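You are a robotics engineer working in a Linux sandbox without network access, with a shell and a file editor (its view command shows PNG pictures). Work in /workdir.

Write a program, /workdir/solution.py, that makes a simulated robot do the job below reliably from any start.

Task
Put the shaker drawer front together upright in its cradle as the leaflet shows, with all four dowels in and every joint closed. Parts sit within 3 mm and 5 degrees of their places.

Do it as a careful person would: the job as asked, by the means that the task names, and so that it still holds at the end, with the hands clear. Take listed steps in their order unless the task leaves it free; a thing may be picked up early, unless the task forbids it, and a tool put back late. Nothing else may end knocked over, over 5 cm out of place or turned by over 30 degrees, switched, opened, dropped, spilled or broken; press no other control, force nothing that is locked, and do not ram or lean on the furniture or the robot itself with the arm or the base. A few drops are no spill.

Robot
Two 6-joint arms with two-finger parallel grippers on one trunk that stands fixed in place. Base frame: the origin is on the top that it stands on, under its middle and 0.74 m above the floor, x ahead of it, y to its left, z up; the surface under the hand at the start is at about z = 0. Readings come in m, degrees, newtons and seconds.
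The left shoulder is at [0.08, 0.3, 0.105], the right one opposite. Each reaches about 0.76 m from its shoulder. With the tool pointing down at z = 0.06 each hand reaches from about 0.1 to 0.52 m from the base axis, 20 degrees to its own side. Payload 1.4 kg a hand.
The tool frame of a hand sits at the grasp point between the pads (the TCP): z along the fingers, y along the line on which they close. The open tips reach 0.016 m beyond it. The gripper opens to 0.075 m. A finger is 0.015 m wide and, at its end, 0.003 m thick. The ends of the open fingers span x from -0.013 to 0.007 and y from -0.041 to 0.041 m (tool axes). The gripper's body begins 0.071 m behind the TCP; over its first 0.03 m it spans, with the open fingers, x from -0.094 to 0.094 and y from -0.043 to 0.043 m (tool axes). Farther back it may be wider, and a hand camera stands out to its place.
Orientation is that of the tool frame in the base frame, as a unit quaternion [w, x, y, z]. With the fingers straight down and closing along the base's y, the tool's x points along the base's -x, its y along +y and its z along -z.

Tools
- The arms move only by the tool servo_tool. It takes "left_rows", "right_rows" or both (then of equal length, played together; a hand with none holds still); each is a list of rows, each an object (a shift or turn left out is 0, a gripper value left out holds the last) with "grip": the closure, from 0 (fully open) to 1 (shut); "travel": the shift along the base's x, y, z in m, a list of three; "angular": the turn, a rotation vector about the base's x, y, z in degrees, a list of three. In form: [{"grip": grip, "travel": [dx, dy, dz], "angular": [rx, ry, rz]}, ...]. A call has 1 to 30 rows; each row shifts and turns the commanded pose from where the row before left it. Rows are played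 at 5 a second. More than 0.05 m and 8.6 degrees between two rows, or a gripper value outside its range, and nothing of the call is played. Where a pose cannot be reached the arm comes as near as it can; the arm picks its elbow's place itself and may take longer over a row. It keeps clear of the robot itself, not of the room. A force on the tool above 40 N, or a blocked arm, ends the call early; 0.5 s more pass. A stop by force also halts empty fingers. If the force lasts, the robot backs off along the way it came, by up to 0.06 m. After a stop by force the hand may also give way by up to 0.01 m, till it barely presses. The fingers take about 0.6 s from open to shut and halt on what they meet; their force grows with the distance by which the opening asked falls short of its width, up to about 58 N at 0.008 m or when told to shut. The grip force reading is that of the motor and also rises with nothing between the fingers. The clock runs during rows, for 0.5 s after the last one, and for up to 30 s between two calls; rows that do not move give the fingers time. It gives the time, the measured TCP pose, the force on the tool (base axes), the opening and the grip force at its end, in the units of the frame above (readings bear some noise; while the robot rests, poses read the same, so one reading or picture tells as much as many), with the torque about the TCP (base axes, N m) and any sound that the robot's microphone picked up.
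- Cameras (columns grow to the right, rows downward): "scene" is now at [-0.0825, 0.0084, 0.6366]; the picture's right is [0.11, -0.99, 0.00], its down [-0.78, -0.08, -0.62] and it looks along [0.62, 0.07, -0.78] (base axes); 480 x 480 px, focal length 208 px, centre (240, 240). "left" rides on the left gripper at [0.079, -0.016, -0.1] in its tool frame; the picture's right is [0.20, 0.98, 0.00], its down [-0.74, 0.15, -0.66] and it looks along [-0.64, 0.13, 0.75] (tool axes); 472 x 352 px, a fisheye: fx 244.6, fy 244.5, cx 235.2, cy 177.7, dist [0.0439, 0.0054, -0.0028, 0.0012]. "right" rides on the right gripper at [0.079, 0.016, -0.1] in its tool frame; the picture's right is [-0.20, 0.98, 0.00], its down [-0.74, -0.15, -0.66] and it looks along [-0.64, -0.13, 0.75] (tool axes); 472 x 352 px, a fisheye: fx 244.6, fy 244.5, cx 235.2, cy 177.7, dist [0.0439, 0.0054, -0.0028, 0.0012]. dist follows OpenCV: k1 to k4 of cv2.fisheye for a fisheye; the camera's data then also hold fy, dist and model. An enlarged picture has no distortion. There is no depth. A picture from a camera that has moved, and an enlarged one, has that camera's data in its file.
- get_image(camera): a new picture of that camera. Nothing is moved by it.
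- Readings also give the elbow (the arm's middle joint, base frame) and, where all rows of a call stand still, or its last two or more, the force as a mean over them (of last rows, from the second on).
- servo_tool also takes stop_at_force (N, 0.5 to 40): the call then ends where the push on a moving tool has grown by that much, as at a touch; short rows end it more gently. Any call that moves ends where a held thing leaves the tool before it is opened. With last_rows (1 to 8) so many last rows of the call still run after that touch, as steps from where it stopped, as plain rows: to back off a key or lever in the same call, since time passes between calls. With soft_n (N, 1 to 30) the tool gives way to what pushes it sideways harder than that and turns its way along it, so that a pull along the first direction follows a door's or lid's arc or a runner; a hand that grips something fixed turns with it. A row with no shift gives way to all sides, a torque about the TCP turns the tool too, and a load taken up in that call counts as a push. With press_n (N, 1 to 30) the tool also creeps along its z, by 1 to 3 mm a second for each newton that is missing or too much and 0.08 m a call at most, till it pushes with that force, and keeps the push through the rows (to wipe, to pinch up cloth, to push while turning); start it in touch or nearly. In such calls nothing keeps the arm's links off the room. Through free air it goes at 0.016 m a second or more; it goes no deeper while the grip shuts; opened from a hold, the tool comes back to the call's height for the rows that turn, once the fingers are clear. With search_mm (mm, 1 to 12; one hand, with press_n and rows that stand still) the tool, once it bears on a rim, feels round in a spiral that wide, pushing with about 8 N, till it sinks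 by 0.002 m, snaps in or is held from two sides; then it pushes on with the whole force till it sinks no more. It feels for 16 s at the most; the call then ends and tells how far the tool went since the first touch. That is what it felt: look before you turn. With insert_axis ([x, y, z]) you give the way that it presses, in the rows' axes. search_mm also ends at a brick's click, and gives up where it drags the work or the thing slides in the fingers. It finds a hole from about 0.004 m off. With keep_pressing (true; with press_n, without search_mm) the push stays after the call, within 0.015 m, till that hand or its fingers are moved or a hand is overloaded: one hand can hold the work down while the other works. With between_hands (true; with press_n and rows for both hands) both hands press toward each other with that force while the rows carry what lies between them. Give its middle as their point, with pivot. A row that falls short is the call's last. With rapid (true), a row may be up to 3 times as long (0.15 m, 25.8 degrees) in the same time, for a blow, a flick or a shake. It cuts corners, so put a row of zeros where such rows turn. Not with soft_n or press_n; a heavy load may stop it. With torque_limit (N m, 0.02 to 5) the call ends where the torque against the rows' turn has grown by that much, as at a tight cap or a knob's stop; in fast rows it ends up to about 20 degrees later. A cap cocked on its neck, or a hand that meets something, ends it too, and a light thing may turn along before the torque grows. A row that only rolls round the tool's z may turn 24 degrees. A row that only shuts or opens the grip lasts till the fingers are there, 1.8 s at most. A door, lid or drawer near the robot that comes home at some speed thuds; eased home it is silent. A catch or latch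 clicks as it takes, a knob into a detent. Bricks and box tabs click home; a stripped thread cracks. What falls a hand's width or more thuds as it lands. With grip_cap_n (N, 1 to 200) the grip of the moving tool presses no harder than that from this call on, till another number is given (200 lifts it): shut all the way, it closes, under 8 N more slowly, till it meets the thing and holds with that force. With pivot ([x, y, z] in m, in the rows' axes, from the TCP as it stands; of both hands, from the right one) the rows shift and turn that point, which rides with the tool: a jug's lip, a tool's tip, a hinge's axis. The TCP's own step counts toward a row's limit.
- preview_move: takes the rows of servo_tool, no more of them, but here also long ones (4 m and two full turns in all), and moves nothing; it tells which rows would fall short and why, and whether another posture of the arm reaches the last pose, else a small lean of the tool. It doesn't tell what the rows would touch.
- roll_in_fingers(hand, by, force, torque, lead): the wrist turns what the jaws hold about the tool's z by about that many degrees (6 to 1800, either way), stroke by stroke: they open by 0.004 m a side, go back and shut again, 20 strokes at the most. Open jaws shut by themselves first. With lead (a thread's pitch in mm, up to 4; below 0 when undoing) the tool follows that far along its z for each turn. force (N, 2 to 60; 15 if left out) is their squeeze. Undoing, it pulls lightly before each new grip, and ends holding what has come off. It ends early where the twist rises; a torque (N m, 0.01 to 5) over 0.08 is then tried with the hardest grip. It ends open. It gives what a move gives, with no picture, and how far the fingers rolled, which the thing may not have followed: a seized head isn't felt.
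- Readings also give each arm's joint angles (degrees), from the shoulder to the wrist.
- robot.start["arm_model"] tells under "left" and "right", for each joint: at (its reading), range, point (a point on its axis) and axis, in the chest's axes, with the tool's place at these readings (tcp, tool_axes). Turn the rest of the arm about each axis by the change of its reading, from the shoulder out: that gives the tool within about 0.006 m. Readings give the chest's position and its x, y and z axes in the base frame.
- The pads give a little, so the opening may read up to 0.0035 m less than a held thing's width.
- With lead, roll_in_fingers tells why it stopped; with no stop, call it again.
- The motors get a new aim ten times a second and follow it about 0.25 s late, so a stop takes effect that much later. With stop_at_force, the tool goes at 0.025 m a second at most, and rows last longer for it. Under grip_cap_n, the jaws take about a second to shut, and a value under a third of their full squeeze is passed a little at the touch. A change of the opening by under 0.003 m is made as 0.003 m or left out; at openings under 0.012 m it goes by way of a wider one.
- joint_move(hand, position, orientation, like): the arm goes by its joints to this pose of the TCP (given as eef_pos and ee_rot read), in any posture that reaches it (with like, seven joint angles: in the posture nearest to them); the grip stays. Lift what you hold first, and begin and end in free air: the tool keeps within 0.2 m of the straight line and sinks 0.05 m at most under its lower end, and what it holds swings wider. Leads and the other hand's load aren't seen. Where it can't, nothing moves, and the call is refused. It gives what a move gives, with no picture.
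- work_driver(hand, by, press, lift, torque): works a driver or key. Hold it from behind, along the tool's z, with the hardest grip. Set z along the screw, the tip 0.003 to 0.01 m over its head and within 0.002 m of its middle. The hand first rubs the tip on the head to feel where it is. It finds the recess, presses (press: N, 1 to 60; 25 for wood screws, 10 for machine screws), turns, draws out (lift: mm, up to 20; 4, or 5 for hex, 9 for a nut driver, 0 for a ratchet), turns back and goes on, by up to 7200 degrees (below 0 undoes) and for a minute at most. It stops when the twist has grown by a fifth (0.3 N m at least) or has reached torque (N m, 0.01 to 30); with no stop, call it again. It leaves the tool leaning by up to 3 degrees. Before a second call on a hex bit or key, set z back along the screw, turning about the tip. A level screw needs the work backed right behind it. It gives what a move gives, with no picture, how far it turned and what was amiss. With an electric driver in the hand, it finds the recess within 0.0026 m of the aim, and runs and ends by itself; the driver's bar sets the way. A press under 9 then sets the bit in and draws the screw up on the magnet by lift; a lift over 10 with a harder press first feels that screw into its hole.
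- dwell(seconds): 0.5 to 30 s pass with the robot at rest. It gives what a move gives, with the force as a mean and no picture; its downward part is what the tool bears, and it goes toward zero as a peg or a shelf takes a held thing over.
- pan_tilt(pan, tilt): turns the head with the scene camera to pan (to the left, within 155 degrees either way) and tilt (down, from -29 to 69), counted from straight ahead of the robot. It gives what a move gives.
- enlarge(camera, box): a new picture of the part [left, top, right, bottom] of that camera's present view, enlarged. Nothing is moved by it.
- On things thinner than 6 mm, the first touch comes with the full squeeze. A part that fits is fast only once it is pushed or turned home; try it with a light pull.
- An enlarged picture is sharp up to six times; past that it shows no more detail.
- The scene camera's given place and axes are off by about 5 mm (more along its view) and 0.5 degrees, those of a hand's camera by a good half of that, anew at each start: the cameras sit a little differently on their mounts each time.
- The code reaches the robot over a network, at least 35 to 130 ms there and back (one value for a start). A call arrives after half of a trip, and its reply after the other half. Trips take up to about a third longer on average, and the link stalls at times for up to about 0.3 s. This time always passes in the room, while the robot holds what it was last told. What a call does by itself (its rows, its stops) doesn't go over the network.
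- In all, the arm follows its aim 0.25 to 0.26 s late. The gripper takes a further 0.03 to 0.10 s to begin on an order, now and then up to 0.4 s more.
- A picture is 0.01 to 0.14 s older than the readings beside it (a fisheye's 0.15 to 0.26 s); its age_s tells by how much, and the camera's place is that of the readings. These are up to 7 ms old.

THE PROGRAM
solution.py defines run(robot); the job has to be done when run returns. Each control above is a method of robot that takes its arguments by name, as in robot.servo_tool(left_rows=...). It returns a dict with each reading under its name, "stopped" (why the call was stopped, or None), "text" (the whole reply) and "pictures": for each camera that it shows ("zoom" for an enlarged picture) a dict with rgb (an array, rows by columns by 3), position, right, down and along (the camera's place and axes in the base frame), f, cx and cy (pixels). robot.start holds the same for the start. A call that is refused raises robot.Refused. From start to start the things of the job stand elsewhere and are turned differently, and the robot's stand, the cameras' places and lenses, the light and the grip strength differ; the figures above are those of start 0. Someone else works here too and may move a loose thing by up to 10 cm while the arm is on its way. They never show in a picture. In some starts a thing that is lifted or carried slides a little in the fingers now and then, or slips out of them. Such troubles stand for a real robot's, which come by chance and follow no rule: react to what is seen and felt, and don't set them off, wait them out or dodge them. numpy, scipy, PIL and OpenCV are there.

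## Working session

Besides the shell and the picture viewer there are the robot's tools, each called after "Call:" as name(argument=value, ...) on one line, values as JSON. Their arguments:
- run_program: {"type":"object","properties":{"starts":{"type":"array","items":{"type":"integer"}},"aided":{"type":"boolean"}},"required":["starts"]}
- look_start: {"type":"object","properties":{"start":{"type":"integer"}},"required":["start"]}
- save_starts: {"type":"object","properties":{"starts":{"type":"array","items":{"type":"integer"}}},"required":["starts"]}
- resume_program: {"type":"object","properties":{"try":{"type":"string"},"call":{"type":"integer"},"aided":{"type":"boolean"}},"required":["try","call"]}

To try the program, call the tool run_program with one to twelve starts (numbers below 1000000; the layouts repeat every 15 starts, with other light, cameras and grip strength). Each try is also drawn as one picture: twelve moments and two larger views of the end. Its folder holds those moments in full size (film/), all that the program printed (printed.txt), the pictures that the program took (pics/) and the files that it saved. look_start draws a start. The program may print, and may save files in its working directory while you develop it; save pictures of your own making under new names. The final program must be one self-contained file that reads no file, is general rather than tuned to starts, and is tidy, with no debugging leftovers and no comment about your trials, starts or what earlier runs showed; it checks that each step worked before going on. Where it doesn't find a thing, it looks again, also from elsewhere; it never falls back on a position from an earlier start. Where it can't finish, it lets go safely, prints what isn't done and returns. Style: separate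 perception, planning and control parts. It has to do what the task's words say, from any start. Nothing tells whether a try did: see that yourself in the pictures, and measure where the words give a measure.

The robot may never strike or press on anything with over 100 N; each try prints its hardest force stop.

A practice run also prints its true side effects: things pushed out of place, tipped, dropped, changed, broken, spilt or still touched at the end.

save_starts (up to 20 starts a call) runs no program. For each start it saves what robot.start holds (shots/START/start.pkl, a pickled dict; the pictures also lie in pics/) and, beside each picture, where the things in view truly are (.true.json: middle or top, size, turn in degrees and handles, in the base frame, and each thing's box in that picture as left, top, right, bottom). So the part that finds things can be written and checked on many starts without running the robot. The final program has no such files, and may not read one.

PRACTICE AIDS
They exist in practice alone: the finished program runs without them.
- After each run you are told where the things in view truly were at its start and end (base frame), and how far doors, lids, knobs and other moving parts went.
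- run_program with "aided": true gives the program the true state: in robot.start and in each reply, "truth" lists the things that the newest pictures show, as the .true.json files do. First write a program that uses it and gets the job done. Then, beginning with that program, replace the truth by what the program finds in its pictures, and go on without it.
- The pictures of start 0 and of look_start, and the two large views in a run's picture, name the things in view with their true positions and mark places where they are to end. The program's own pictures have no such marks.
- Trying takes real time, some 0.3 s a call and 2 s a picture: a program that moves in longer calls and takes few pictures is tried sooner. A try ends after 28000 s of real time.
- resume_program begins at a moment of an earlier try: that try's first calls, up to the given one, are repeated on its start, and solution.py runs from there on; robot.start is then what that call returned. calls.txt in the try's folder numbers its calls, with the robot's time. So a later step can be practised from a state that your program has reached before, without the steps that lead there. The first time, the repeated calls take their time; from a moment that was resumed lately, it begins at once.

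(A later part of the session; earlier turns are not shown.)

Call:
run_program(starts=[17,19,20,24,28,30])

```text
start 17: the program ran to its end; ended at 1173 s after 710 calls; force stops 0; side effects: none; picture: runs/021_start17/film.png
truly, at the start (base frame, m): grooved rail middle [0.206, 0.398, 0.025], turned -109.0 degrees; grooved rail middle [0.166, -0.171, 0.025], turned -84.0 degrees; middle muntin middle [0.423, 0.434, 0.064], turned -107.0 degrees; end stile middle [0.449, 0.515, 0.064], turned -107.0 degrees; inset panel middle [0.484, -0.281, 0.06], turned -75.0 degrees; wooden dowel middle [0.26, -0.174, 0.025], turned 32.0 degrees; wooden dowel middle [0.302, -0.242, 0.025], turned 32.0 degrees; end stile middle [0.398, 0.353, 0.064], turned 73.0 degrees; inset panel middle [0.565, -0.258, 0.06], turned -75.0 degrees; wooden dowel middle [0.281, -0.208, 0.025], turned 32.0 degrees; wooden dowel middle [0.323, -0.276, 0.025], turned 32.0 degrees; panel holder middle [0.525, -0.269, 0.013], turned -75.0 degrees; dowel holder middle [0.292, -0.225, 0.01], turned -58.0 degrees; stile holder middle [0.423, 0.434, 0.01], turned -107.0 degrees; leaflet middle [0.564, 0.067, 0.133], turned -92.0 degrees
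truly, at the end (base frame, m): grooved rail middle [0.33, 0.06, 0.037], turned 90.0 degrees; grooved rail middle [0.33, 0.06, 0.177], turned -90.0 degrees; middle muntin middle [0.33, 0.059, 0.107], turned -90.0 degrees; end stile middle [0.331, 0.224, 0.107], turned -90.0 degrees; inset panel middle [0.33, 0.138, 0.106], turned 90.0 degrees; wooden dowel middle [0.331, 0.224, 0.15], turned 40.0 degrees; end stile middle [0.329, -0.105, 0.107], turned 90.0 degrees; inset panel middle [0.33, -0.02, 0.106], turned -90.0 degrees; wooden dowel middle [0.329, -0.106, 0.151], turned 112.0 degrees; leaflet middle [0.565, 0.067, 0.133], turned -92.0 degrees; dowel holder middle [0.29, -0.225, 0.01], turned -59.0 degrees; panel holder middle [0.527, -0.267, 0.013], turned -57.0 degrees; stile holder middle [0.423, 0.434, 0.01], turned -108.0 degrees
 fit tool 0.6mm 0.09° | lea:0.57/20 cra:0.89/139 rai:0.91/67 rai*:0.85/163 sti:0.85/45 sti:0.97/30 pan:0.96/24 dow:0.96/25 sti:0.67/32
look [-1.5  1.4  3.3 -1.8  1.1 -9.4] h [22.9 10.5] lean [ 0.8 -2.2  0.1] F [1.7 2.  2.5]
hop 0 2
steer [-0.5 -0.8  6.7 -0.5 -1.4  7.2] h [26.4 27. ] lean [-0.2  0.1  0.1] F [-0.7 -1.7 -3.8]
steer [ 0.  -0.8  2.   0.  -1.   4.1] h [21.8 23.9] lean [-0.4  0.4  0. ] F [ 2.   2.6 -0.3]
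steer [ 0.  -0.8  2.   0.  -1.   4.1] h [21.8 23.9] lean [-0.4  0.4  0. ] F [ 2.   2.6 -0.3]
  [679] fit tool 1.2mm 0.28° | lea:0.79/18 cra:0.88/128 rai:0.97/66 rai*:0.85/160 sti:0.87/29 sti:0.96/26 pan:0.83/17 dow:0.92/12 sti:0.86/42 pan:0.79/18
look [ 1.  -0.4  0.4  1.  -0.9  4. ] h [20.3 23.8] lean [-0.4  0.6  0.1] F [ 2.   2.6 -0.3]
steer [ 0.1 -0.5  4.3  0.1 -0.7  4.1] h [24.1 23.9] lean [ 0.4 -0.   0. ] F [ 1.1  1.8 -0.1]
  [687] fit tool 0.4mm 0.14° | lea:0.67/17 cra:0.88/128 rai:0.93/67 rai*:0.86/159 sti:0.82/38 sti:0.96/26 pan:0.89/18 dow:0.93/14 sti:0.90/50
look [ 0.3 -0.3  4.1  0.3 -0.2  4.4] h [23.9 24.1] lean [ 0.4  0.  -0. ] F [ 1.1  1.8 -0.1]
down [ 0.1 -1.  -9.6  0.  -0.2 -6.6] h [10.2 13.1] lean [ 0.1  0.5 -0.1] F [ 2.7  2.  -0.8]
@688 entered
push 3.0 [ -0.4  -0.4 -16.6  -0.4  -0.7 -18.5] h [3.2 1.3] lean [ 0.2 -0.3  0. ] F [1.3 1.  2.3]
  [693] fit tool 0.8mm 0.17° | lea:0.92/24 cra:0.90/155 rai:0.89/71 rai*:0.77/157 sti:0.89/17 sti:0.96/26 pan:0.96/23 dow:0.96/26 sti:0.68/24
look [  0.1  -0.  -17.2   0.1  -0.6 -18.9] h [2.5 0.9] lean [ 0.2 -0.3  0.1] F [1.3 1.  2.3]
push 7.0 [ -0.3   0.2 -16.5  -0.3   0.  -18.8] h [3.3 1. ] lean [ 0.2 -0.4  0. ] F [-1.3 -1.   4.8]
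  [698] fit tool 0.7mm 0.18° | lea:0.92/24 cra:0.93/155 rai:0.89/72 rai*:0.77/157 sti:0.89/17 sti:0.96/25 pan:0.96/24 dow:0.96/26 sti:0.76/24
look [  0.1  -0.  -17.3   0.1  -0.4 -19. ] h [2.5 0.8] lean [ 0.1 -0.3  0.1] F [-1.3 -1.   4.8]
push 12.0 [  0.1  -0.5 -18.1   0.1  -0.7 -18.8] h [1.7 1. ] lean [ 0.1 -0.1  0.1] F [ 0.9  0.4 11.5]
  [703] fit tool 0.7mm 0.10° | lea:0.92/24 cra:0.96/155 rai:0.89/72 rai*:0.76/157 sti:0.94/17 sti:0.96/25 pan:0.92/23 dow:0.96/26 sti:0.64/24
look [  0.7   0.1 -19.1   0.7  -0.5 -18.9] h [0.7 0.9] lean [0.1 0.  0.1] F [ 0.9  0.4 11.5]
eased [  0.8   0.4 -21.    0.8  -0.4 -18.5] h [-1.2  1.2] lean [-0.1  0.4  0.1] F [-0.4 -1.3 -2.7]
  [710] fit tool 0.7mm 0.09° | lea:0.88/50 cra:0.98/156 sti:0.97/58 rai:0.93/74 rai:0.83/245 sti:0.98/43 pan:0.96/22 dow:0.95/19 sti:0.72/24
left [ 0.4  0.3 -0.5 -0.1 -0.   0.3]
@710 end
2399 s real

start 19: the program ran to its end; ended at 1516 s after 875 calls; force stops 0; side effects: front rail1 is still touched; picture: runs/021_start19/film.png
truly, at the start (base frame, m): grooved rail middle [0.274, 0.303, 0.025], turned -102.0 degrees; grooved rail middle [0.151, -0.202, 0.025], turned -85.0 degrees; middle muntin middle [0.502, 0.464, 0.064], turned -88.0 degrees; end stile middle [0.5, 0.549, 0.064], turned -88.0 degrees; inset panel middle [0.519, -0.271, 0.06], turned -124.0 degrees; wooden dowel middle [0.305, -0.221, 0.025], turned -39.0 degrees; wooden dowel middle [0.254, -0.284, 0.025], turned -39.0 degrees; end stile middle [0.505, 0.379, 0.064], turned 92.0 degrees; inset panel middle [0.588, -0.318, 0.06], turned -124.0 degrees; wooden dowel middle [0.279, -0.253, 0.025], turned -39.0 degrees; wooden dowel middle [0.229, -0.315, 0.025], turned -39.0 degrees; dowel holder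 middle [0.267, -0.268, 0.01], turned -129.0 degrees; panel holder middle [0.554, -0.295, 0.013], turned -124.0 degrees; stile holder middle [0.502, 0.464, 0.01], turned -88.0 degrees; leaflet middle [0.58, 0.111, 0.133], turned -90.0 degrees
truly, at the end (base frame, m): grooved rail middle [0.38, 0.061, 0.037], turned 90.0 degrees; grooved rail middle [0.38, 0.062, 0.179], turned -90.0 degrees; middle muntin middle [0.455, 0.066, 0.01], turned 0.0 degrees; end stile middle [0.381, 0.226, 0.107], turned -90.0 degrees; inset panel middle [0.38, 0.141, 0.106], turned -90.0 degrees; end stile middle [0.379, -0.104, 0.107], turned 89.0 degrees; inset panel middle [0.442, -0.048, 0.03], turned -90.0 degrees; wooden dowel middle [0.38, -0.103, 0.151], turned 71.0 degrees; leaflet middle [0.582, 0.112, 0.133], turned -90.0 degrees; dowel holder middle [0.269, -0.267, 0.01], turned -130.0 degrees; panel holder middle [0.554, -0.295, 0.013], turned -125.0 degrees
truly, parts that move: kitchen light switch turns from -25 (shut) to 25 (open) degrees: 25 at the start, 25 to 25 on the way, 25 at the end
219 rai:0.84/170 rai*:0.73/221 sti:0.78/45 mun:0.33/11 sti:0.62/25 sti:0.95/20 pan:0.93/41 dow:0.90/9
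look [ -1.5  -1.4  -9.8  -1.6  -0.5 -16.5] h [6.5 0. ] lean [-0.  -1.2 -0.2] F [-0.1 -1.   2.9]
push 12.0 [ -1.6  -0.8 -10.5  -1.7  -0.3 -16.4] h [5.9 0.1] lean [-0.  -1.  -0.1] F [-0.2 -1.3  7.8]
slid [ 0.7  0.1 -0.3 -0.2 -0.  -0. ]
  [862] fit tool 0.2mm 0.10° | lea:0.63/37 cra:0.95/218 rai:0.83/176 rai*:0.75/220 sti:0.80/44 mun:0.33/11 sti:0.59/26 sti:0.95/20 pan:0.93/41 dow:0.90/9
look [ -1.5  -1.1  -9.9  -1.5  -0.5 -16.3] h [6.4 0.2] lean [-0.2 -1.1 -0.1] F [-0.2 -1.3  7.8]
rock [ -2.1  -1.8 -11.2  -2.1  -0.2 -16.2] h [5.2 0.3] lean [-0.2 -0.9 -0.3] F [-1.5 -2.1  6.6]
  [868] fit tool 0.3mm 0.07° ?leaflet | cra:0.95/219 rai:0.82/190 rai*:0.82/219 sti:0.84/44 mun:0.30/9 sti:0.70/26 sti:0.95/20 pan:0.93/41 dow:0.90/9
look [ -1.8  -1.8 -10.3  -1.9  -0.4 -16.5] h [6.1 0. ] lean [-0.2 -1.1 -0.2] F [-1.5 -2.1  6.6]
push 18.0 [ -1.8  -1.8 -10.6  -1.8  -1.  -16.3] h [5.8 0.2] lean [ 0.  -1.  -0.1] F [ 0.7 -0.9 15.2]
  [874] fit tool 0.5mm 0.04° ?leaflet | cra:0.96/218 rai:0.83/186 rai*:0.84/221 sti:0.86/48 mun:0.50/9 sti:0.66/28 sti:0.91/21 pan:0.93/41 dow:0.90/9
look [ -1.8  -1.  -10.5  -1.9  -0.6 -16.4] h [5.9 0.1] lean [-0.  -1.  -0.1] F [ 0.7 -0.9 15.2]
 ~~~~~~^^^^^^
  File "/workdir/src/i_job.py", line 325, in do
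    self.place(slot)
    ~~~~~~~~~~^^^^^^
  File "/workdir/src/i_job.py", line 307, in place
    self.finish(arm, slot, fitting)
    ~~~~~~~~~~~^^^^^^^^^^^^^^^^^^^^
  File "/workdir/src/i_job.py", line 312, in finish
    fitting.drive_home()
    ~~~~~~~~~~~~~~~~~~^^
  File "/workdir/src/i_job.py", line 238, in drive_home
    arm.rock(self.over_seat(0.0), feet, (1.0 + 0.25 * force) * self.world.cradle.T[:3, 1])
    ~~~~~~~~^^^^^^^^^^^^^^^^^^^^^^^^^^^^^^^^^^^^^^^^^^^^^^^^^^^^^^^^^^^^^^^^^^^^^^^^^^^^^^
  File "/workdir/src/g_arms.py", line 158, in rock
    self.play(self.tool.nominal.forward(q))
    ~~~~~~~~~^^^^^^^^^^^^^^^^^^^^^^^^^^^^^^
  File "/workdir/src/g_arms.py", line 78, in play
    reply = self.robot.servo_tool(**{self.hand + "_rows": rows})
  File "/workdir/dev/harness.py", line 16, in f
    r=getattr(s.r,name)(**kw); s.n+=1; s.pics+=name in ('get_image','enlarge')
           ~~~~~~~~~~~~^^
Refused: row 6 steps farther than a row can; nothing moved

@874 end
3373 s real

start 20: the program ran to its end; ended at 1281 s after 772 calls; force stops 0; side effects: none; picture: runs/021_start20/film.png
truly, at the start (base frame, m): grooved rail middle [0.219, 0.383, 0.025], turned -93.0 degrees; grooved rail middle [0.179, -0.223, 0.025], turned -92.0 degrees; middle muntin middle [0.48, 0.473, 0.064], turned -98.0 degrees; end stile middle [0.491, 0.557, 0.064], turned -98.0 degrees; inset panel middle [0.456, -0.284, 0.06], turned -105.0 degrees; wooden dowel middle [0.317, -0.254, 0.025], turned 16.0 degrees; wooden dowel middle [0.34, -0.33, 0.025], turned 16.0 degrees; end stile middle [0.468, 0.389, 0.064], turned 82.0 degrees; inset panel middle [0.537, -0.306, 0.06], turned -105.0 degrees; wooden dowel middle [0.328, -0.292, 0.025], turned 16.0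 degrees; wooden dowel middle [0.351, -0.369, 0.025], turned 16.0 degrees; dowel holder middle [0.334, -0.311, 0.01], turned -74.0 degrees; panel holder middle [0.496, -0.295, 0.013], turned -105.0 degrees; stile holder middle [0.48, 0.473, 0.01], turned -98.0 degrees; leaflet middle [0.591, 0.074, 0.133], turned -85.0 degrees
truly, at the end (base frame, m): grooved rail middle [0.38, 0.061, 0.037], turned 90.0 degrees; grooved rail middle [0.38, 0.061, 0.178], turned -90.0 degrees; middle muntin middle [0.38, 0.061, 0.107], turned -90.0 degrees; end stile middle [0.38, 0.226, 0.107], turned -90.0 degrees; inset panel middle [0.38, 0.141, 0.106], turned -90.0 degrees; end stile middle [0.38, -0.104, 0.107], turned 90.0 degrees; inset panel middle [0.38, -0.019, 0.106], turned -90.0 degrees; leaflet middle [0.591, 0.074, 0.133], turned -85.0 degrees
ow:0.97/28 rai:0.97/58 rai*:0.86/146 sti:0.94/16 sti:0.86/20
look [ -0.9   0.1 -17.1  -0.9  -1.  -21.6] h [5.8 1.4] lean [ 0.5 -0.8  0.2] F [ 1.9 -1.7  5.2]
rock [  0.5  -0.2 -20.3   0.5  -1.2 -17.7] h [2.7 5.2] lean [0.3 0.4 0.2] F [1.3 0.4 3.4]
slid [-0.7  0.   0.5  0.1 -1.2  0.2]
  [740] fit tool 0.7mm 0.20° | lea:0.73/21 cra:0.91/126 pan:0.98/59 dow:0.89/27 rai:0.98/64 rai*:0.88/146 sti:0.94/16 sti:0.81/20
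look [ -0.7   0.2 -17.2  -0.8  -0.3 -21.5] h [5.6 1.5] lean [ 0.4 -0.7  0.1] F [1.3 0.4 3.4]
push 7.0 [ -1.3   0.5 -17.6  -1.3   0.6 -19.2] h [5.3 3.7] lean [ 0.9 -0.3 -0. ] F [-0.2 -2.   6.8]
  [745] fit tool 1.1mm 0.27° | lea:0.65/22 cra:0.92/135 pan:0.98/57 dow:0.90/30 rai:0.95/65 rai*:0.91/148 sti:0.94/16 sti:0.86/20
look [ -0.9   0.3 -17.5  -0.9  -0.8 -21.2] h [5.4 1.7] lean [ 0.7 -0.6  0.2] F [-0.2 -2.   6.8]
rock [  0.4   1.1 -21.2   0.4  -1.5 -18.7] h [1.8 4.2] lean [0.1 0.4 0.4] F [-3.8  1.   2.4]
  [750] fit tool 0.6mm 0.15° | lea:0.73/21 cra:0.91/135 dow:0.97/29 rai:0.99/67 rai*:0.94/142 sti:0.95/18 sti:0.86/20 pan:0.98/56
look [ -0.6   0.6 -18.5  -0.6  -0.9 -21.1] h [4.4 1.8] lean [ 0.1 -0.5  0.3] F [-3.8  1.   2.4]
push 12.0 [ -1.3   0.5 -18.3  -1.3   0.3 -19.5] h [4.6 3.5] lean [ 0.6 -0.2  0. ] F [ 0.8 -0.4 12.9]
  [755] fit tool 1.1mm 0.33° | lea:0.73/21 cra:0.88/136 dow:0.97/29 rai:0.99/67 rai*:0.96/145 sti:0.95/20 sti:0.90/9 sti:0.95/21 pan:0.98/56
look [ -0.7   0.3 -18.5  -0.8  -1.  -21.1] h [4.4 1.9] lean [ 0.4 -0.5  0.2] F [ 0.8 -0.4 12.9]
rock [  0.4  -0.4 -22.4   0.4  -1.3 -19.4] h [0.6 3.5] lean [0.1 0.5 0.1] F [ 0.9  0.4 11.2]
slid [-0.6 -0.  -0.2  0.  -0.7 -0.1]
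  [760] fit tool 0.4mm 0.03° | lea:0.81/20 cra:0.85/136 dow:0.93/29 rai:0.97/70 rai*:0.94/147 sti:0.95/20 sti:0.90/9 sti:0.84/18 pan:0.96/56
look [ -0.5  -0.5 -20.2  -0.5  -0.4 -21.7] h [2.7 1.2] lean [ 0.  -0.3 -0. ] F [ 0.9  0.4 11.2]
push 18.0 [ -1.2  -0.5 -19.9  -1.2  -0.9 -20.4] h [3.  2.5] lean [ 0.5 -0.1  0.1] F [-2.9 -0.3 15.8]
  [765] fit tool 1.2mm 0.12° | lea:0.82/21 cra:0.91/136 dow:0.93/28 rai:0.99/73 rai*:0.95/148 sti:0.95/20 sti:0.90/9 sti:0.95/18 pan:0.96/54
look [ -0.6  -0.3 -20.4  -0.6  -0.4 -22. ] h [2.5 1. ] lean [ 0.4 -0.3  0. ] F [-2.9 -0.3 15.8]
eased [ -0.    0.1 -22.1  -0.1  -0.8 -24.1] h [ 0.8 -1.1] lean [-0.4 -0.3  0.2] F [-1.9  0.2 -2.6]
  [772] fit tool 1.0mm 0.27° | lea:0.96/47 cra:0.92/132 pan:0.95/80 dow:0.97/59 rai:0.87/76 rai:0.96/251 sti:0.88/42 sti:0.91/10 sti:0.89/18
left [-0.4 -0.2 -1.3 -0.2 -0.5  0. ]
@772 end
2742 s real

start 24: the program ran to its end; ended at 1312 s after 802 calls; force stops 0; side effects: none; picture: runs/021_start24/film.png
truly, at the start (base frame, m): grooved rail middle [0.222, 0.351, 0.025], turned -91.0 degrees; grooved rail middle [0.178, -0.104, 0.025], turned -78.0 degrees; middle muntin middle [0.399, 0.429, 0.064], turned -74.0 degrees; end stile middle [0.375, 0.51, 0.064], turned -74.0 degrees; inset panel middle [0.414, -0.268, 0.06], turned -82.0 degrees; wooden dowel middle [0.301, -0.237, 0.025], turned 6.0 degrees; wooden dowel middle [0.309, -0.316, 0.025], turned 6.0 degrees; end stile middle [0.423, 0.347, 0.064], turned 106.0 degrees; inset panel middle [0.499, -0.256, 0.06], turned -82.0 degrees; wooden dowel middle [0.305, -0.277, 0.025], turned 6.0 degrees; wooden dowel middle [0.313, -0.356, 0.025], turned 6.0 degrees; panel holder middle [0.457, -0.262, 0.013], turned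 -82.0 degrees; dowel holder middle [0.307, -0.296, 0.01], turned -84.0 degrees; stile holder middle [0.399, 0.429, 0.01], turned -74.0 degrees; leaflet middle [0.597, 0.146, 0.133], turned -87.0 degrees
truly, at the end (base frame, m): grooved rail middle [0.38, 0.06, 0.037], turned 90.0 degrees; grooved rail middle [0.38, 0.059, 0.179], turned -90.0 degrees; middle muntin middle [0.38, 0.061, 0.107], turned -90.0 degrees; end stile middle [0.38, 0.225, 0.107], turned -90.0 degrees; inset panel middle [0.38, -0.019, 0.106], turned 90.0 degrees; end stile middle [0.38, -0.105, 0.107], turned 90.0 degrees; inset panel middle [0.38, 0.14, 0.106], turned 90.0 degrees; leaflet middle [0.597, 0.146, 0.133], turned -87.0 degrees; panel holder middle [0.458, -0.264, 0.013], turned -63.0 degrees; dowel holder middle [0.307, -0.298, 0.01], turned -85.0 degrees; stile holder middle [0.398, 0.428, 0.01], turned -74.0 degrees
truly, parts that move: kitchen light switch turns from -25 (shut) to 25 (open) degrees: 25 at the start, 25 to 25 on the way, 25 at the end
 h [24.9 24.3] lean [ 0.  -0.1  0.2] F [-0.4  0.5 -3.6]
down [ 0.4  0.5 -5.4  0.4  0.2 -6.3] h [15.7 14.8] lean [-0.1 -0.2  0. ] F [ 2.8 -1.2 -0.1]
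@765 entered
push 3.0 [  0.6   0.5 -20.2   0.6   1.  -16.8] h [0.9 4.2] lean [ 0.5  0.6 -0.1] F [0.1 0.2 2.5]
  [770] fit tool 0.3mm 0.17° ?dowel | lea:0.96/25 cra:0.84/114 pan:0.98/49 dow:0.88/15 rai:0.95/65 rai*:0.83/144 sti:0.75/19 sti:0.90/9 sti:0.94/16
look [  0.5   0.7 -19.7   0.5   0.3 -16.7] h [1.5 4.3] lean [0.6 0.5 0.1] F [0.1 0.2 2.5]
rock [  0.1   0.4 -20.1   0.1  -0.8 -16.6] h [1.  4.4] lean [-0.   0.6  0.2] F [-5.3  2.2 -3.1]
  [775] fit tool 0.1mm 0.09° ?dowel | lea:0.96/26 cra:0.91/112 pan:0.98/49 dow:0.81/15 rai:0.94/69 rai*:0.84/145 sti:0.80/19 sti:0.90/9 sti:0.94/15
look [  0.1   0.1 -19.9   0.1  -0.4 -16.7] h [1.2 4.4] lean [0.  0.6 0.1] F [-5.3  2.2 -3.1]
push 7.0 [  0.4   0.2 -19.7   0.4  -0.7 -15.9] h [1.4 5.2] lean [0.1 0.7 0.2] F [ 2.7 -1.3  7.4]
  [780] fit tool 0.6mm 0.15° ?dowel | lea:0.96/26 cra:0.90/114 pan:0.98/48 dow:0.81/15 rai:0.96/67 rai*:0.84/146 sti:0.79/18 sti:0.90/9 sti:0.94/15
look [  0.   -0.  -19.9   0.   -0.2 -16.8] h [1.2 4.3] lean [0.1 0.5 0. ] F [ 2.7 -1.3  7.4]
rock [ -0.    0.2 -20.2  -0.1   0.  -17.1] h [0.9 4. ] lean [0.1 0.5 0. ] F [ 0.9 -0.7  6.8]
  [785] fit tool 0.2mm 0.07° ?dowel | lea:0.96/26 cra:0.89/110 pan:0.98/47 dow:0.94/15 rai:0.96/73 rai*:0.84/146 sti:0.89/17 sti:0.90/9 sti:0.94/15
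look [ -0.2   0.3 -19.8  -0.2  -0.  -17. ] h [1.3 4. ] lean [0.1 0.5 0. ] F [ 0.9 -0.7  6.8]
push 12.0 [  0.4  -0.1 -19.7   0.4  -0.3 -17.1] h [1.4 3.9] lean [0.1 0.4 0. ] F [-2.1  1.   7.8]
  [790] fit tool 0.7mm 0.09° ?dowel | lea:0.96/26 cra:0.88/93 pan:0.98/46 dow:0.81/15 rai:0.89/73 rai*:0.84/146 sti:0.76/16 sti:0.90/9 sti:0.94/15
look [ -0.2   0.1 -19.8  -0.2   0.4 -17.1] h [1.3 3.9] lean [ 0.1  0.5 -0.1] F [-2.1  1.   7.8]
push 18.0 [ -0.2  -1.1 -19.9  -0.2  -1.  -17.2] h [1.2 3.9] lean [ 0.   0.5 -0. ] F [-2.3  1.6 15. ]
  [795] fit tool 1.3mm 0.14° ?dowel | lea:0.96/26 cra:0.93/93 pan:0.98/46 dow:0.81/15 rai:0.91/73 rai*:0.84/144 sti:0.88/16 sti:0.91/10 sti:0.94/15
look [ -0.3   0.2 -20.1  -0.4   0.4 -17.2] h [1.  3.9] lean [ 0.2  0.5 -0. ] F [-2.3  1.6 15. ]
eased [  0.6   1.2 -19.6   0.6   1.5 -17.2] h [1.5 3.9] lean [-0.1  0.4 -0. ] F [ 3.7 -0.7  0.7]
  [802] fit tool 0.6mm 0.12° ?dowel | lea:0.95/42 cra:0.89/99 pan:0.97/62 dow:0.98/45 rai:0.88/76 rai:0.93/241 sti:0.94/46 sti:0.91/10 sti:0.94/15
left [ 0.9 -0.1 -2.3 -0.1  0.3 -0. ]
@802 end
2793 s real

start 28: the program ran to its end; ended at 1192 s after 700 calls; force stops 0; side effects: none; picture: runs/021_start28/film.png
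truly, at the start (base frame, m): grooved rail middle [0.208, 0.342, 0.025], turned -100.0 degrees; grooved rail middle [0.153, -0.159, 0.025], turned -92.0 degrees; middle muntin middle [0.495, 0.423, 0.064], turned -77.0 degrees; end stile middle [0.476, 0.506, 0.064], turned -77.0 degrees; inset panel middle [0.441, -0.313, 0.06], turned -72.0 degrees; wooden dowel middle [0.242, -0.234, 0.025], turned 3.0 degrees; end stile middle [0.513, 0.34, 0.064], turned 103.0 degrees; inset panel middle [0.521, -0.287, 0.06], turned -72.0 degrees; wooden dowel middle [0.24, -0.194, 0.025], turned 3.0 degrees; wooden dowel middle [0.244, -0.274, 0.025], turned 3.0 degrees; panel holder middle [0.481, -0.3, 0.013], turned -72.0 degrees; dowel holder middle [0.241, -0.214, 0.01], turned -87.0 degrees; stile holder middle [0.495, 0.423, 0.01], turned -77.0 degrees; leaflet middle [0.535, 0.051, 0.133], turned -87.0 degrees
truly, at the end (base frame, m): grooved rail middle [0.33, 0.06, 0.037], turned 90.0 degrees; grooved rail middle [0.33, 0.061, 0.178], turned -90.0 degrees; middle muntin middle [0.33, 0.059, 0.107], turned -90.0 degrees; end stile middle [0.33, 0.225, 0.107], turned -90.0 degrees; inset panel middle [0.33, 0.139, 0.106], turned 90.0 degrees; end stile middle [0.33, -0.105, 0.107], turned 90.0 degrees; inset panel middle [0.33, -0.02, 0.106], turned -90.0 degrees; leaflet middle [0.535, 0.051, 0.133], turned -87.0 degrees; dowel holder middle [0.243, -0.214, 0.01], turned -88.0 degrees
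98/43 dow:0.96/26 rai*:0.84/164 rai:0.83/52 sti:0.83/22 sti:0.87/22
look [ -0.3  -0.9 -11.9  -0.3  -0.  -11.5] h [6.8 7.2] lean [ 0.6  0.1 -0.1] F [ 1.3 -0.5  4.3]
rock [ -0.9  -0.2 -15.5  -0.9  -0.2 -15. ] h [3.2 3.7] lean [ 0.2  0.1 -0. ] F [-1.7  0.7 -0.8]
  [668] fit tool 0.3mm 0.08° ?panel ?dowel | lea:0.69/31 cra:0.95/95 pan:0.98/43 dow:0.96/26 rai*:0.84/163 rai:0.94/52 sti:0.85/19 sti:0.96/22
look [ -1.4  -0.3 -12.5  -1.5  -0.7 -17.5] h [6.1 1.2] lean [ 0.2 -0.9  0.1] F [-1.7  0.7 -0.8]
push 7.0 [ -1.3  -0.5 -13.3  -1.3  -0.1 -16.5] h [5.3 2.2] lean [ 0.6 -0.5 -0.1] F [ 1.7 -2.   7.4]
  [673] fit tool 0.2mm 0.05° ?panel ?dowel | lea:0.69/31 cra:0.96/105 pan:0.95/42 dow:0.96/26 rai*:0.83/163 rai:0.87/53 sti:0.90/19 sti:0.95/21
look [ -1.5  -0.6 -12.6  -1.5  -0.2 -17.6] h [6.  1.1] lean [ 0.6 -0.9 -0.1] F [ 1.7 -2.   7.4]
rock [ -0.9  -1.  -16.2  -0.9  -0.1 -15.8] h [2.4 2.9] lean [ 0.   0.1 -0.2] F [0.1 0.3 7.6]
  [678] fit tool 0.4mm 0.06° ?panel ?dowel | lea:0.67/32 cra:0.93/109 pan:0.95/40 dow:0.96/26 rai*:0.83/162 rai:0.91/53 sti:0.85/19 sti:0.91/21
look [ -1.6  -0.4 -13.6  -1.6  -0.1 -17.5] h [5.  1.2] lean [ 0.1 -0.7 -0.1] F [0.1 0.3 7.6]
push 12.0 [ -1.8  -0.4 -14.2  -1.8   0.3 -17.1] h [4.4 1.6] lean [ 0.5 -0.5 -0.1] F [-0.8  0.3 10.3]
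  [683] fit tool 0.4mm 0.12° ?panel ?dowel | lea:0.81/31 cra:0.95/105 pan:0.98/40 dow:0.96/26 rai*:0.82/163 rai:0.94/53 sti:0.85/19 sti:0.96/22
look [ -1.7  -0.5 -13.7  -1.7  -0.2 -17.8] h [4.9 1. ] lean [ 0.4 -0.7 -0.1] F [-0.8  0.3 10.3]
rock [ -0.9  -0.8 -17.6  -0.9  -1.5 -16.2] h [1.1 2.5] lean [0.  0.2 0.1] F [-1.   0.   9.1]
  [688] fit tool 0.5mm 0.06° ?panel ?dowel | lea:0.84/31 cra:0.94/107 pan:0.97/39 dow:0.96/26 rai*:0.84/160 rai:0.96/51 sti:0.85/19 sti:0.95/21
look [ -1.6  -0.7 -16.2  -1.6  -0.7 -17.1] h [2.5 1.6] lean [-0.  -0.2 -0. ] F [-1.   0.   9.1]
push 18.0 [ -1.5  -0.7 -16.1  -1.5  -0.8 -17.6] h [2.5 1.1] lean [-0.1 -0.3  0. ] F [-0.7  0.1 15.3]
  [693] fit tool 0.3mm 0.14° ?panel ?dowel | lea:0.84/31 cra:0.97/108 pan:0.97/39 dow:0.96/26 rai*:0.84/159 rai:0.94/51 sti:0.95/19 sti:0.95/21
look [ -1.4  -0.8 -16.3  -1.4  -0.3 -17.9] h [2.4 0.8] lean [-0.  -0.3 -0.1] F [-0.7  0.1 15.3]
eased [ -1.   -1.6 -16.5  -1.   -0.8 -16.7] h [2.1 2. ] lean [-0.2 -0.  -0.1] F [-2.   1.2 -2.9]
  [700] fit tool 1.0mm 0.15° ?panel ?dowel | lea:0.65/61 cra:0.94/94 pan:0.96/69 dow:0.96/26 rai:0.96/288 rai:0.89/46 sti:0.94/47 sti:0.94/16 sti:0.95/21
left [-0.3  0.3 -1.8 -0.1 -0.5 -0.1]
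@700 end
2551 s real

start 30: the program ran to its end; ended at 1289 s after 785 calls; force stops 0; side effects: front rail1 is still touched; picture: runs/021_start30/film.png
truly, at the start (base frame, m): grooved rail middle [0.222, 0.306, 0.025], turned -99.0 degrees; grooved rail middle [0.249, -0.206, 0.025], turned -94.0 degrees; middle muntin middle [0.548, 0.423, 0.064], turned -66.0 degrees; end stile middle [0.513, 0.501, 0.064], turned -66.0 degrees; inset panel middle [0.461, -0.28, 0.06], turned -105.0 degrees; wooden dowel middle [0.359, -0.264, 0.025], turned -17.0 degrees; wooden dowel middle [0.335, -0.341, 0.025], turned -17.0 degrees; end stile middle [0.582, 0.345, 0.064], turned 114.0 degrees; inset panel middle [0.542, -0.301, 0.06], turned -105.0 degrees; wooden dowel middle [0.347, -0.303, 0.025], turned -17.0 degrees; wooden dowel middle [0.323, -0.379, 0.025], turned -17.0 degrees; dowel holder middle [0.341, -0.322, 0.01], turned -107.0 degrees; panel holder middle [0.501, -0.291, 0.013], turned -105.0 degrees; stile holder middle [0.548, 0.423, 0.01], turned -66.0 degrees; leaflet middle [0.575, 0.041, 0.133], turned -84.0 degrees
truly, at the end (base frame, m): grooved rail middle [0.38, 0.06, 0.037], turned 90.0 degrees; grooved rail middle [0.379, 0.061, 0.179], turned -90.0 degrees; middle muntin middle [0.38, 0.062, 0.107], turned -90.0 degrees; end stile middle [0.379, 0.226, 0.107], turned -90.0 degrees; inset panel middle [0.38, 0.141, 0.106], turned -90.0 degrees; wooden dowel middle [0.379, 0.226, 0.149], turned 43.0 degrees; end stile middle [0.38, -0.105, 0.107], turned 90.0 degrees; inset panel middle [0.38, -0.018, 0.106], turned -90.0 degrees; leaflet middle [0.575, 0.041, 0.133], turned -84.0 degrees; panel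 holder middle [0.495, -0.289, 0.013], turned -113.0 degrees; dowel holder middle [0.34, -0.323, 0.01], turned -107.0 degrees
truly, parts that move: kitchen light switch turns from -25 (shut) to 25 (open) degrees: 25 at the start, 25 to 25 on the way, 25 at the end
nel | lea:0.87/44 cra:0.87/98 sti:0.97/37 rai:0.92/89 rai*:0.86/176 sti:0.96/22 pan:0.95/43 dow:0.83/11 sti:0.53/16
look [ -0.3  -0.6 -11.4  -0.4  -0.7 -16.8] h [5.9 0.7] lean [ 0.2 -0.9  0. ] F [-0.7 -0.9  4. ]
push 12.0 [ -0.6  -0.4 -10.9  -0.6  -0.1 -16.5] h [6.4 0.9] lean [ 0.1 -1.  -0.1] F [-0.6  0.5  9.1]
  [772] fit tool 0.6mm 0.12° ?panel | lea:0.85/45 cra:0.87/98 sti:0.97/36 rai:0.93/88 rai*:0.84/172 sti:0.96/22 pan:0.98/43 dow:0.83/11 sti:0.88/16
look [ -0.7  -0.6 -11.5  -0.8  -0.5 -16.8] h [5.8 0.6] lean [ 0.  -0.9 -0. ] F [-0.6  0.5  9.1]
rock [ -1.4  -2.2 -12.9  -1.4  -0.9 -17.3] h [4.4 0.1] lean [-0.1 -0.8 -0.2] F [1.3 1.1 9.3]
slid [ 0.9  0.2 -0.2  0.   0.3 -0.2]
  [778] fit tool 0.3mm 0.15° ?panel | lea:0.80/45 cra:0.87/101 sti:0.97/37 rai:0.99/83 rai*:0.82/168 sti:0.73/21 pan:0.98/42 dow:0.83/11 sti:0.82/16
look [ -0.7  -2.6 -13.   -0.7  -0.6 -16.6] h [4.3 0.8] lean [-0.2 -0.6 -0.3] F [1.3 1.1 9.3]
push 18.0 [  0.1  -2.9 -13.    0.1  -1.2 -16.1] h [4.3 1.3] lean [-0.1 -0.5 -0.3] F [-0.5 -1.8 13.4]
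  [784] fit tool 1.1mm 0.14° ?panel | lea:0.81/46 cra:0.86/101 sti:0.97/37 rai:0.99/83 rai*:0.82/174 sti:0.95/20 pan:0.98/42 dow:0.92/11 sti:0.82/16
look [ -0.5  -1.6 -13.2  -0.6  -0.4 -16.9] h [4.2 0.5] lean [ 0.  -0.6 -0.2] F [-0.5 -1.8 13.4]
 ~~~~~~^^^^^^
  File "/workdir/src/i_job.py", line 325, in do
    self.place(slot)
    ~~~~~~~~~~^^^^^^
  File "/workdir/src/i_job.py", line 307, in place
    self.finish(arm, slot, fitting)
    ~~~~~~~~~~~^^^^^^^^^^^^^^^^^^^^
  File "/workdir/src/i_job.py", line 312, in finish
    fitting.drive_home()
    ~~~~~~~~~~~~~~~~~~^^
  File "/workdir/src/i_job.py", line 238, in drive_home
    arm.rock(self.over_seat(0.0), feet, (1.0 + 0.25 * force) * self.world.cradle.T[:3, 1])
    ~~~~~~~~^^^^^^^^^^^^^^^^^^^^^^^^^^^^^^^^^^^^^^^^^^^^^^^^^^^^^^^^^^^^^^^^^^^^^^^^^^^^^^
  File "/workdir/src/g_arms.py", line 158, in rock
    self.play(self.tool.nominal.forward(q))
    ~~~~~~~~~^^^^^^^^^^^^^^^^^^^^^^^^^^^^^^
  File "/workdir/src/g_arms.py", line 78, in play
    reply = self.robot.servo_tool(**{self.hand + "_rows": rows})
  File "/workdir/dev/harness.py", line 16, in f
    r=getattr(s.r,name)(**kw); s.n+=1; s.pics+=name in ('get_image','enlarge')
           ~~~~~~~~~~~~^^
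Refused: row 6 steps farther than a row can; nothing moved

@784 end
2884 s real
```

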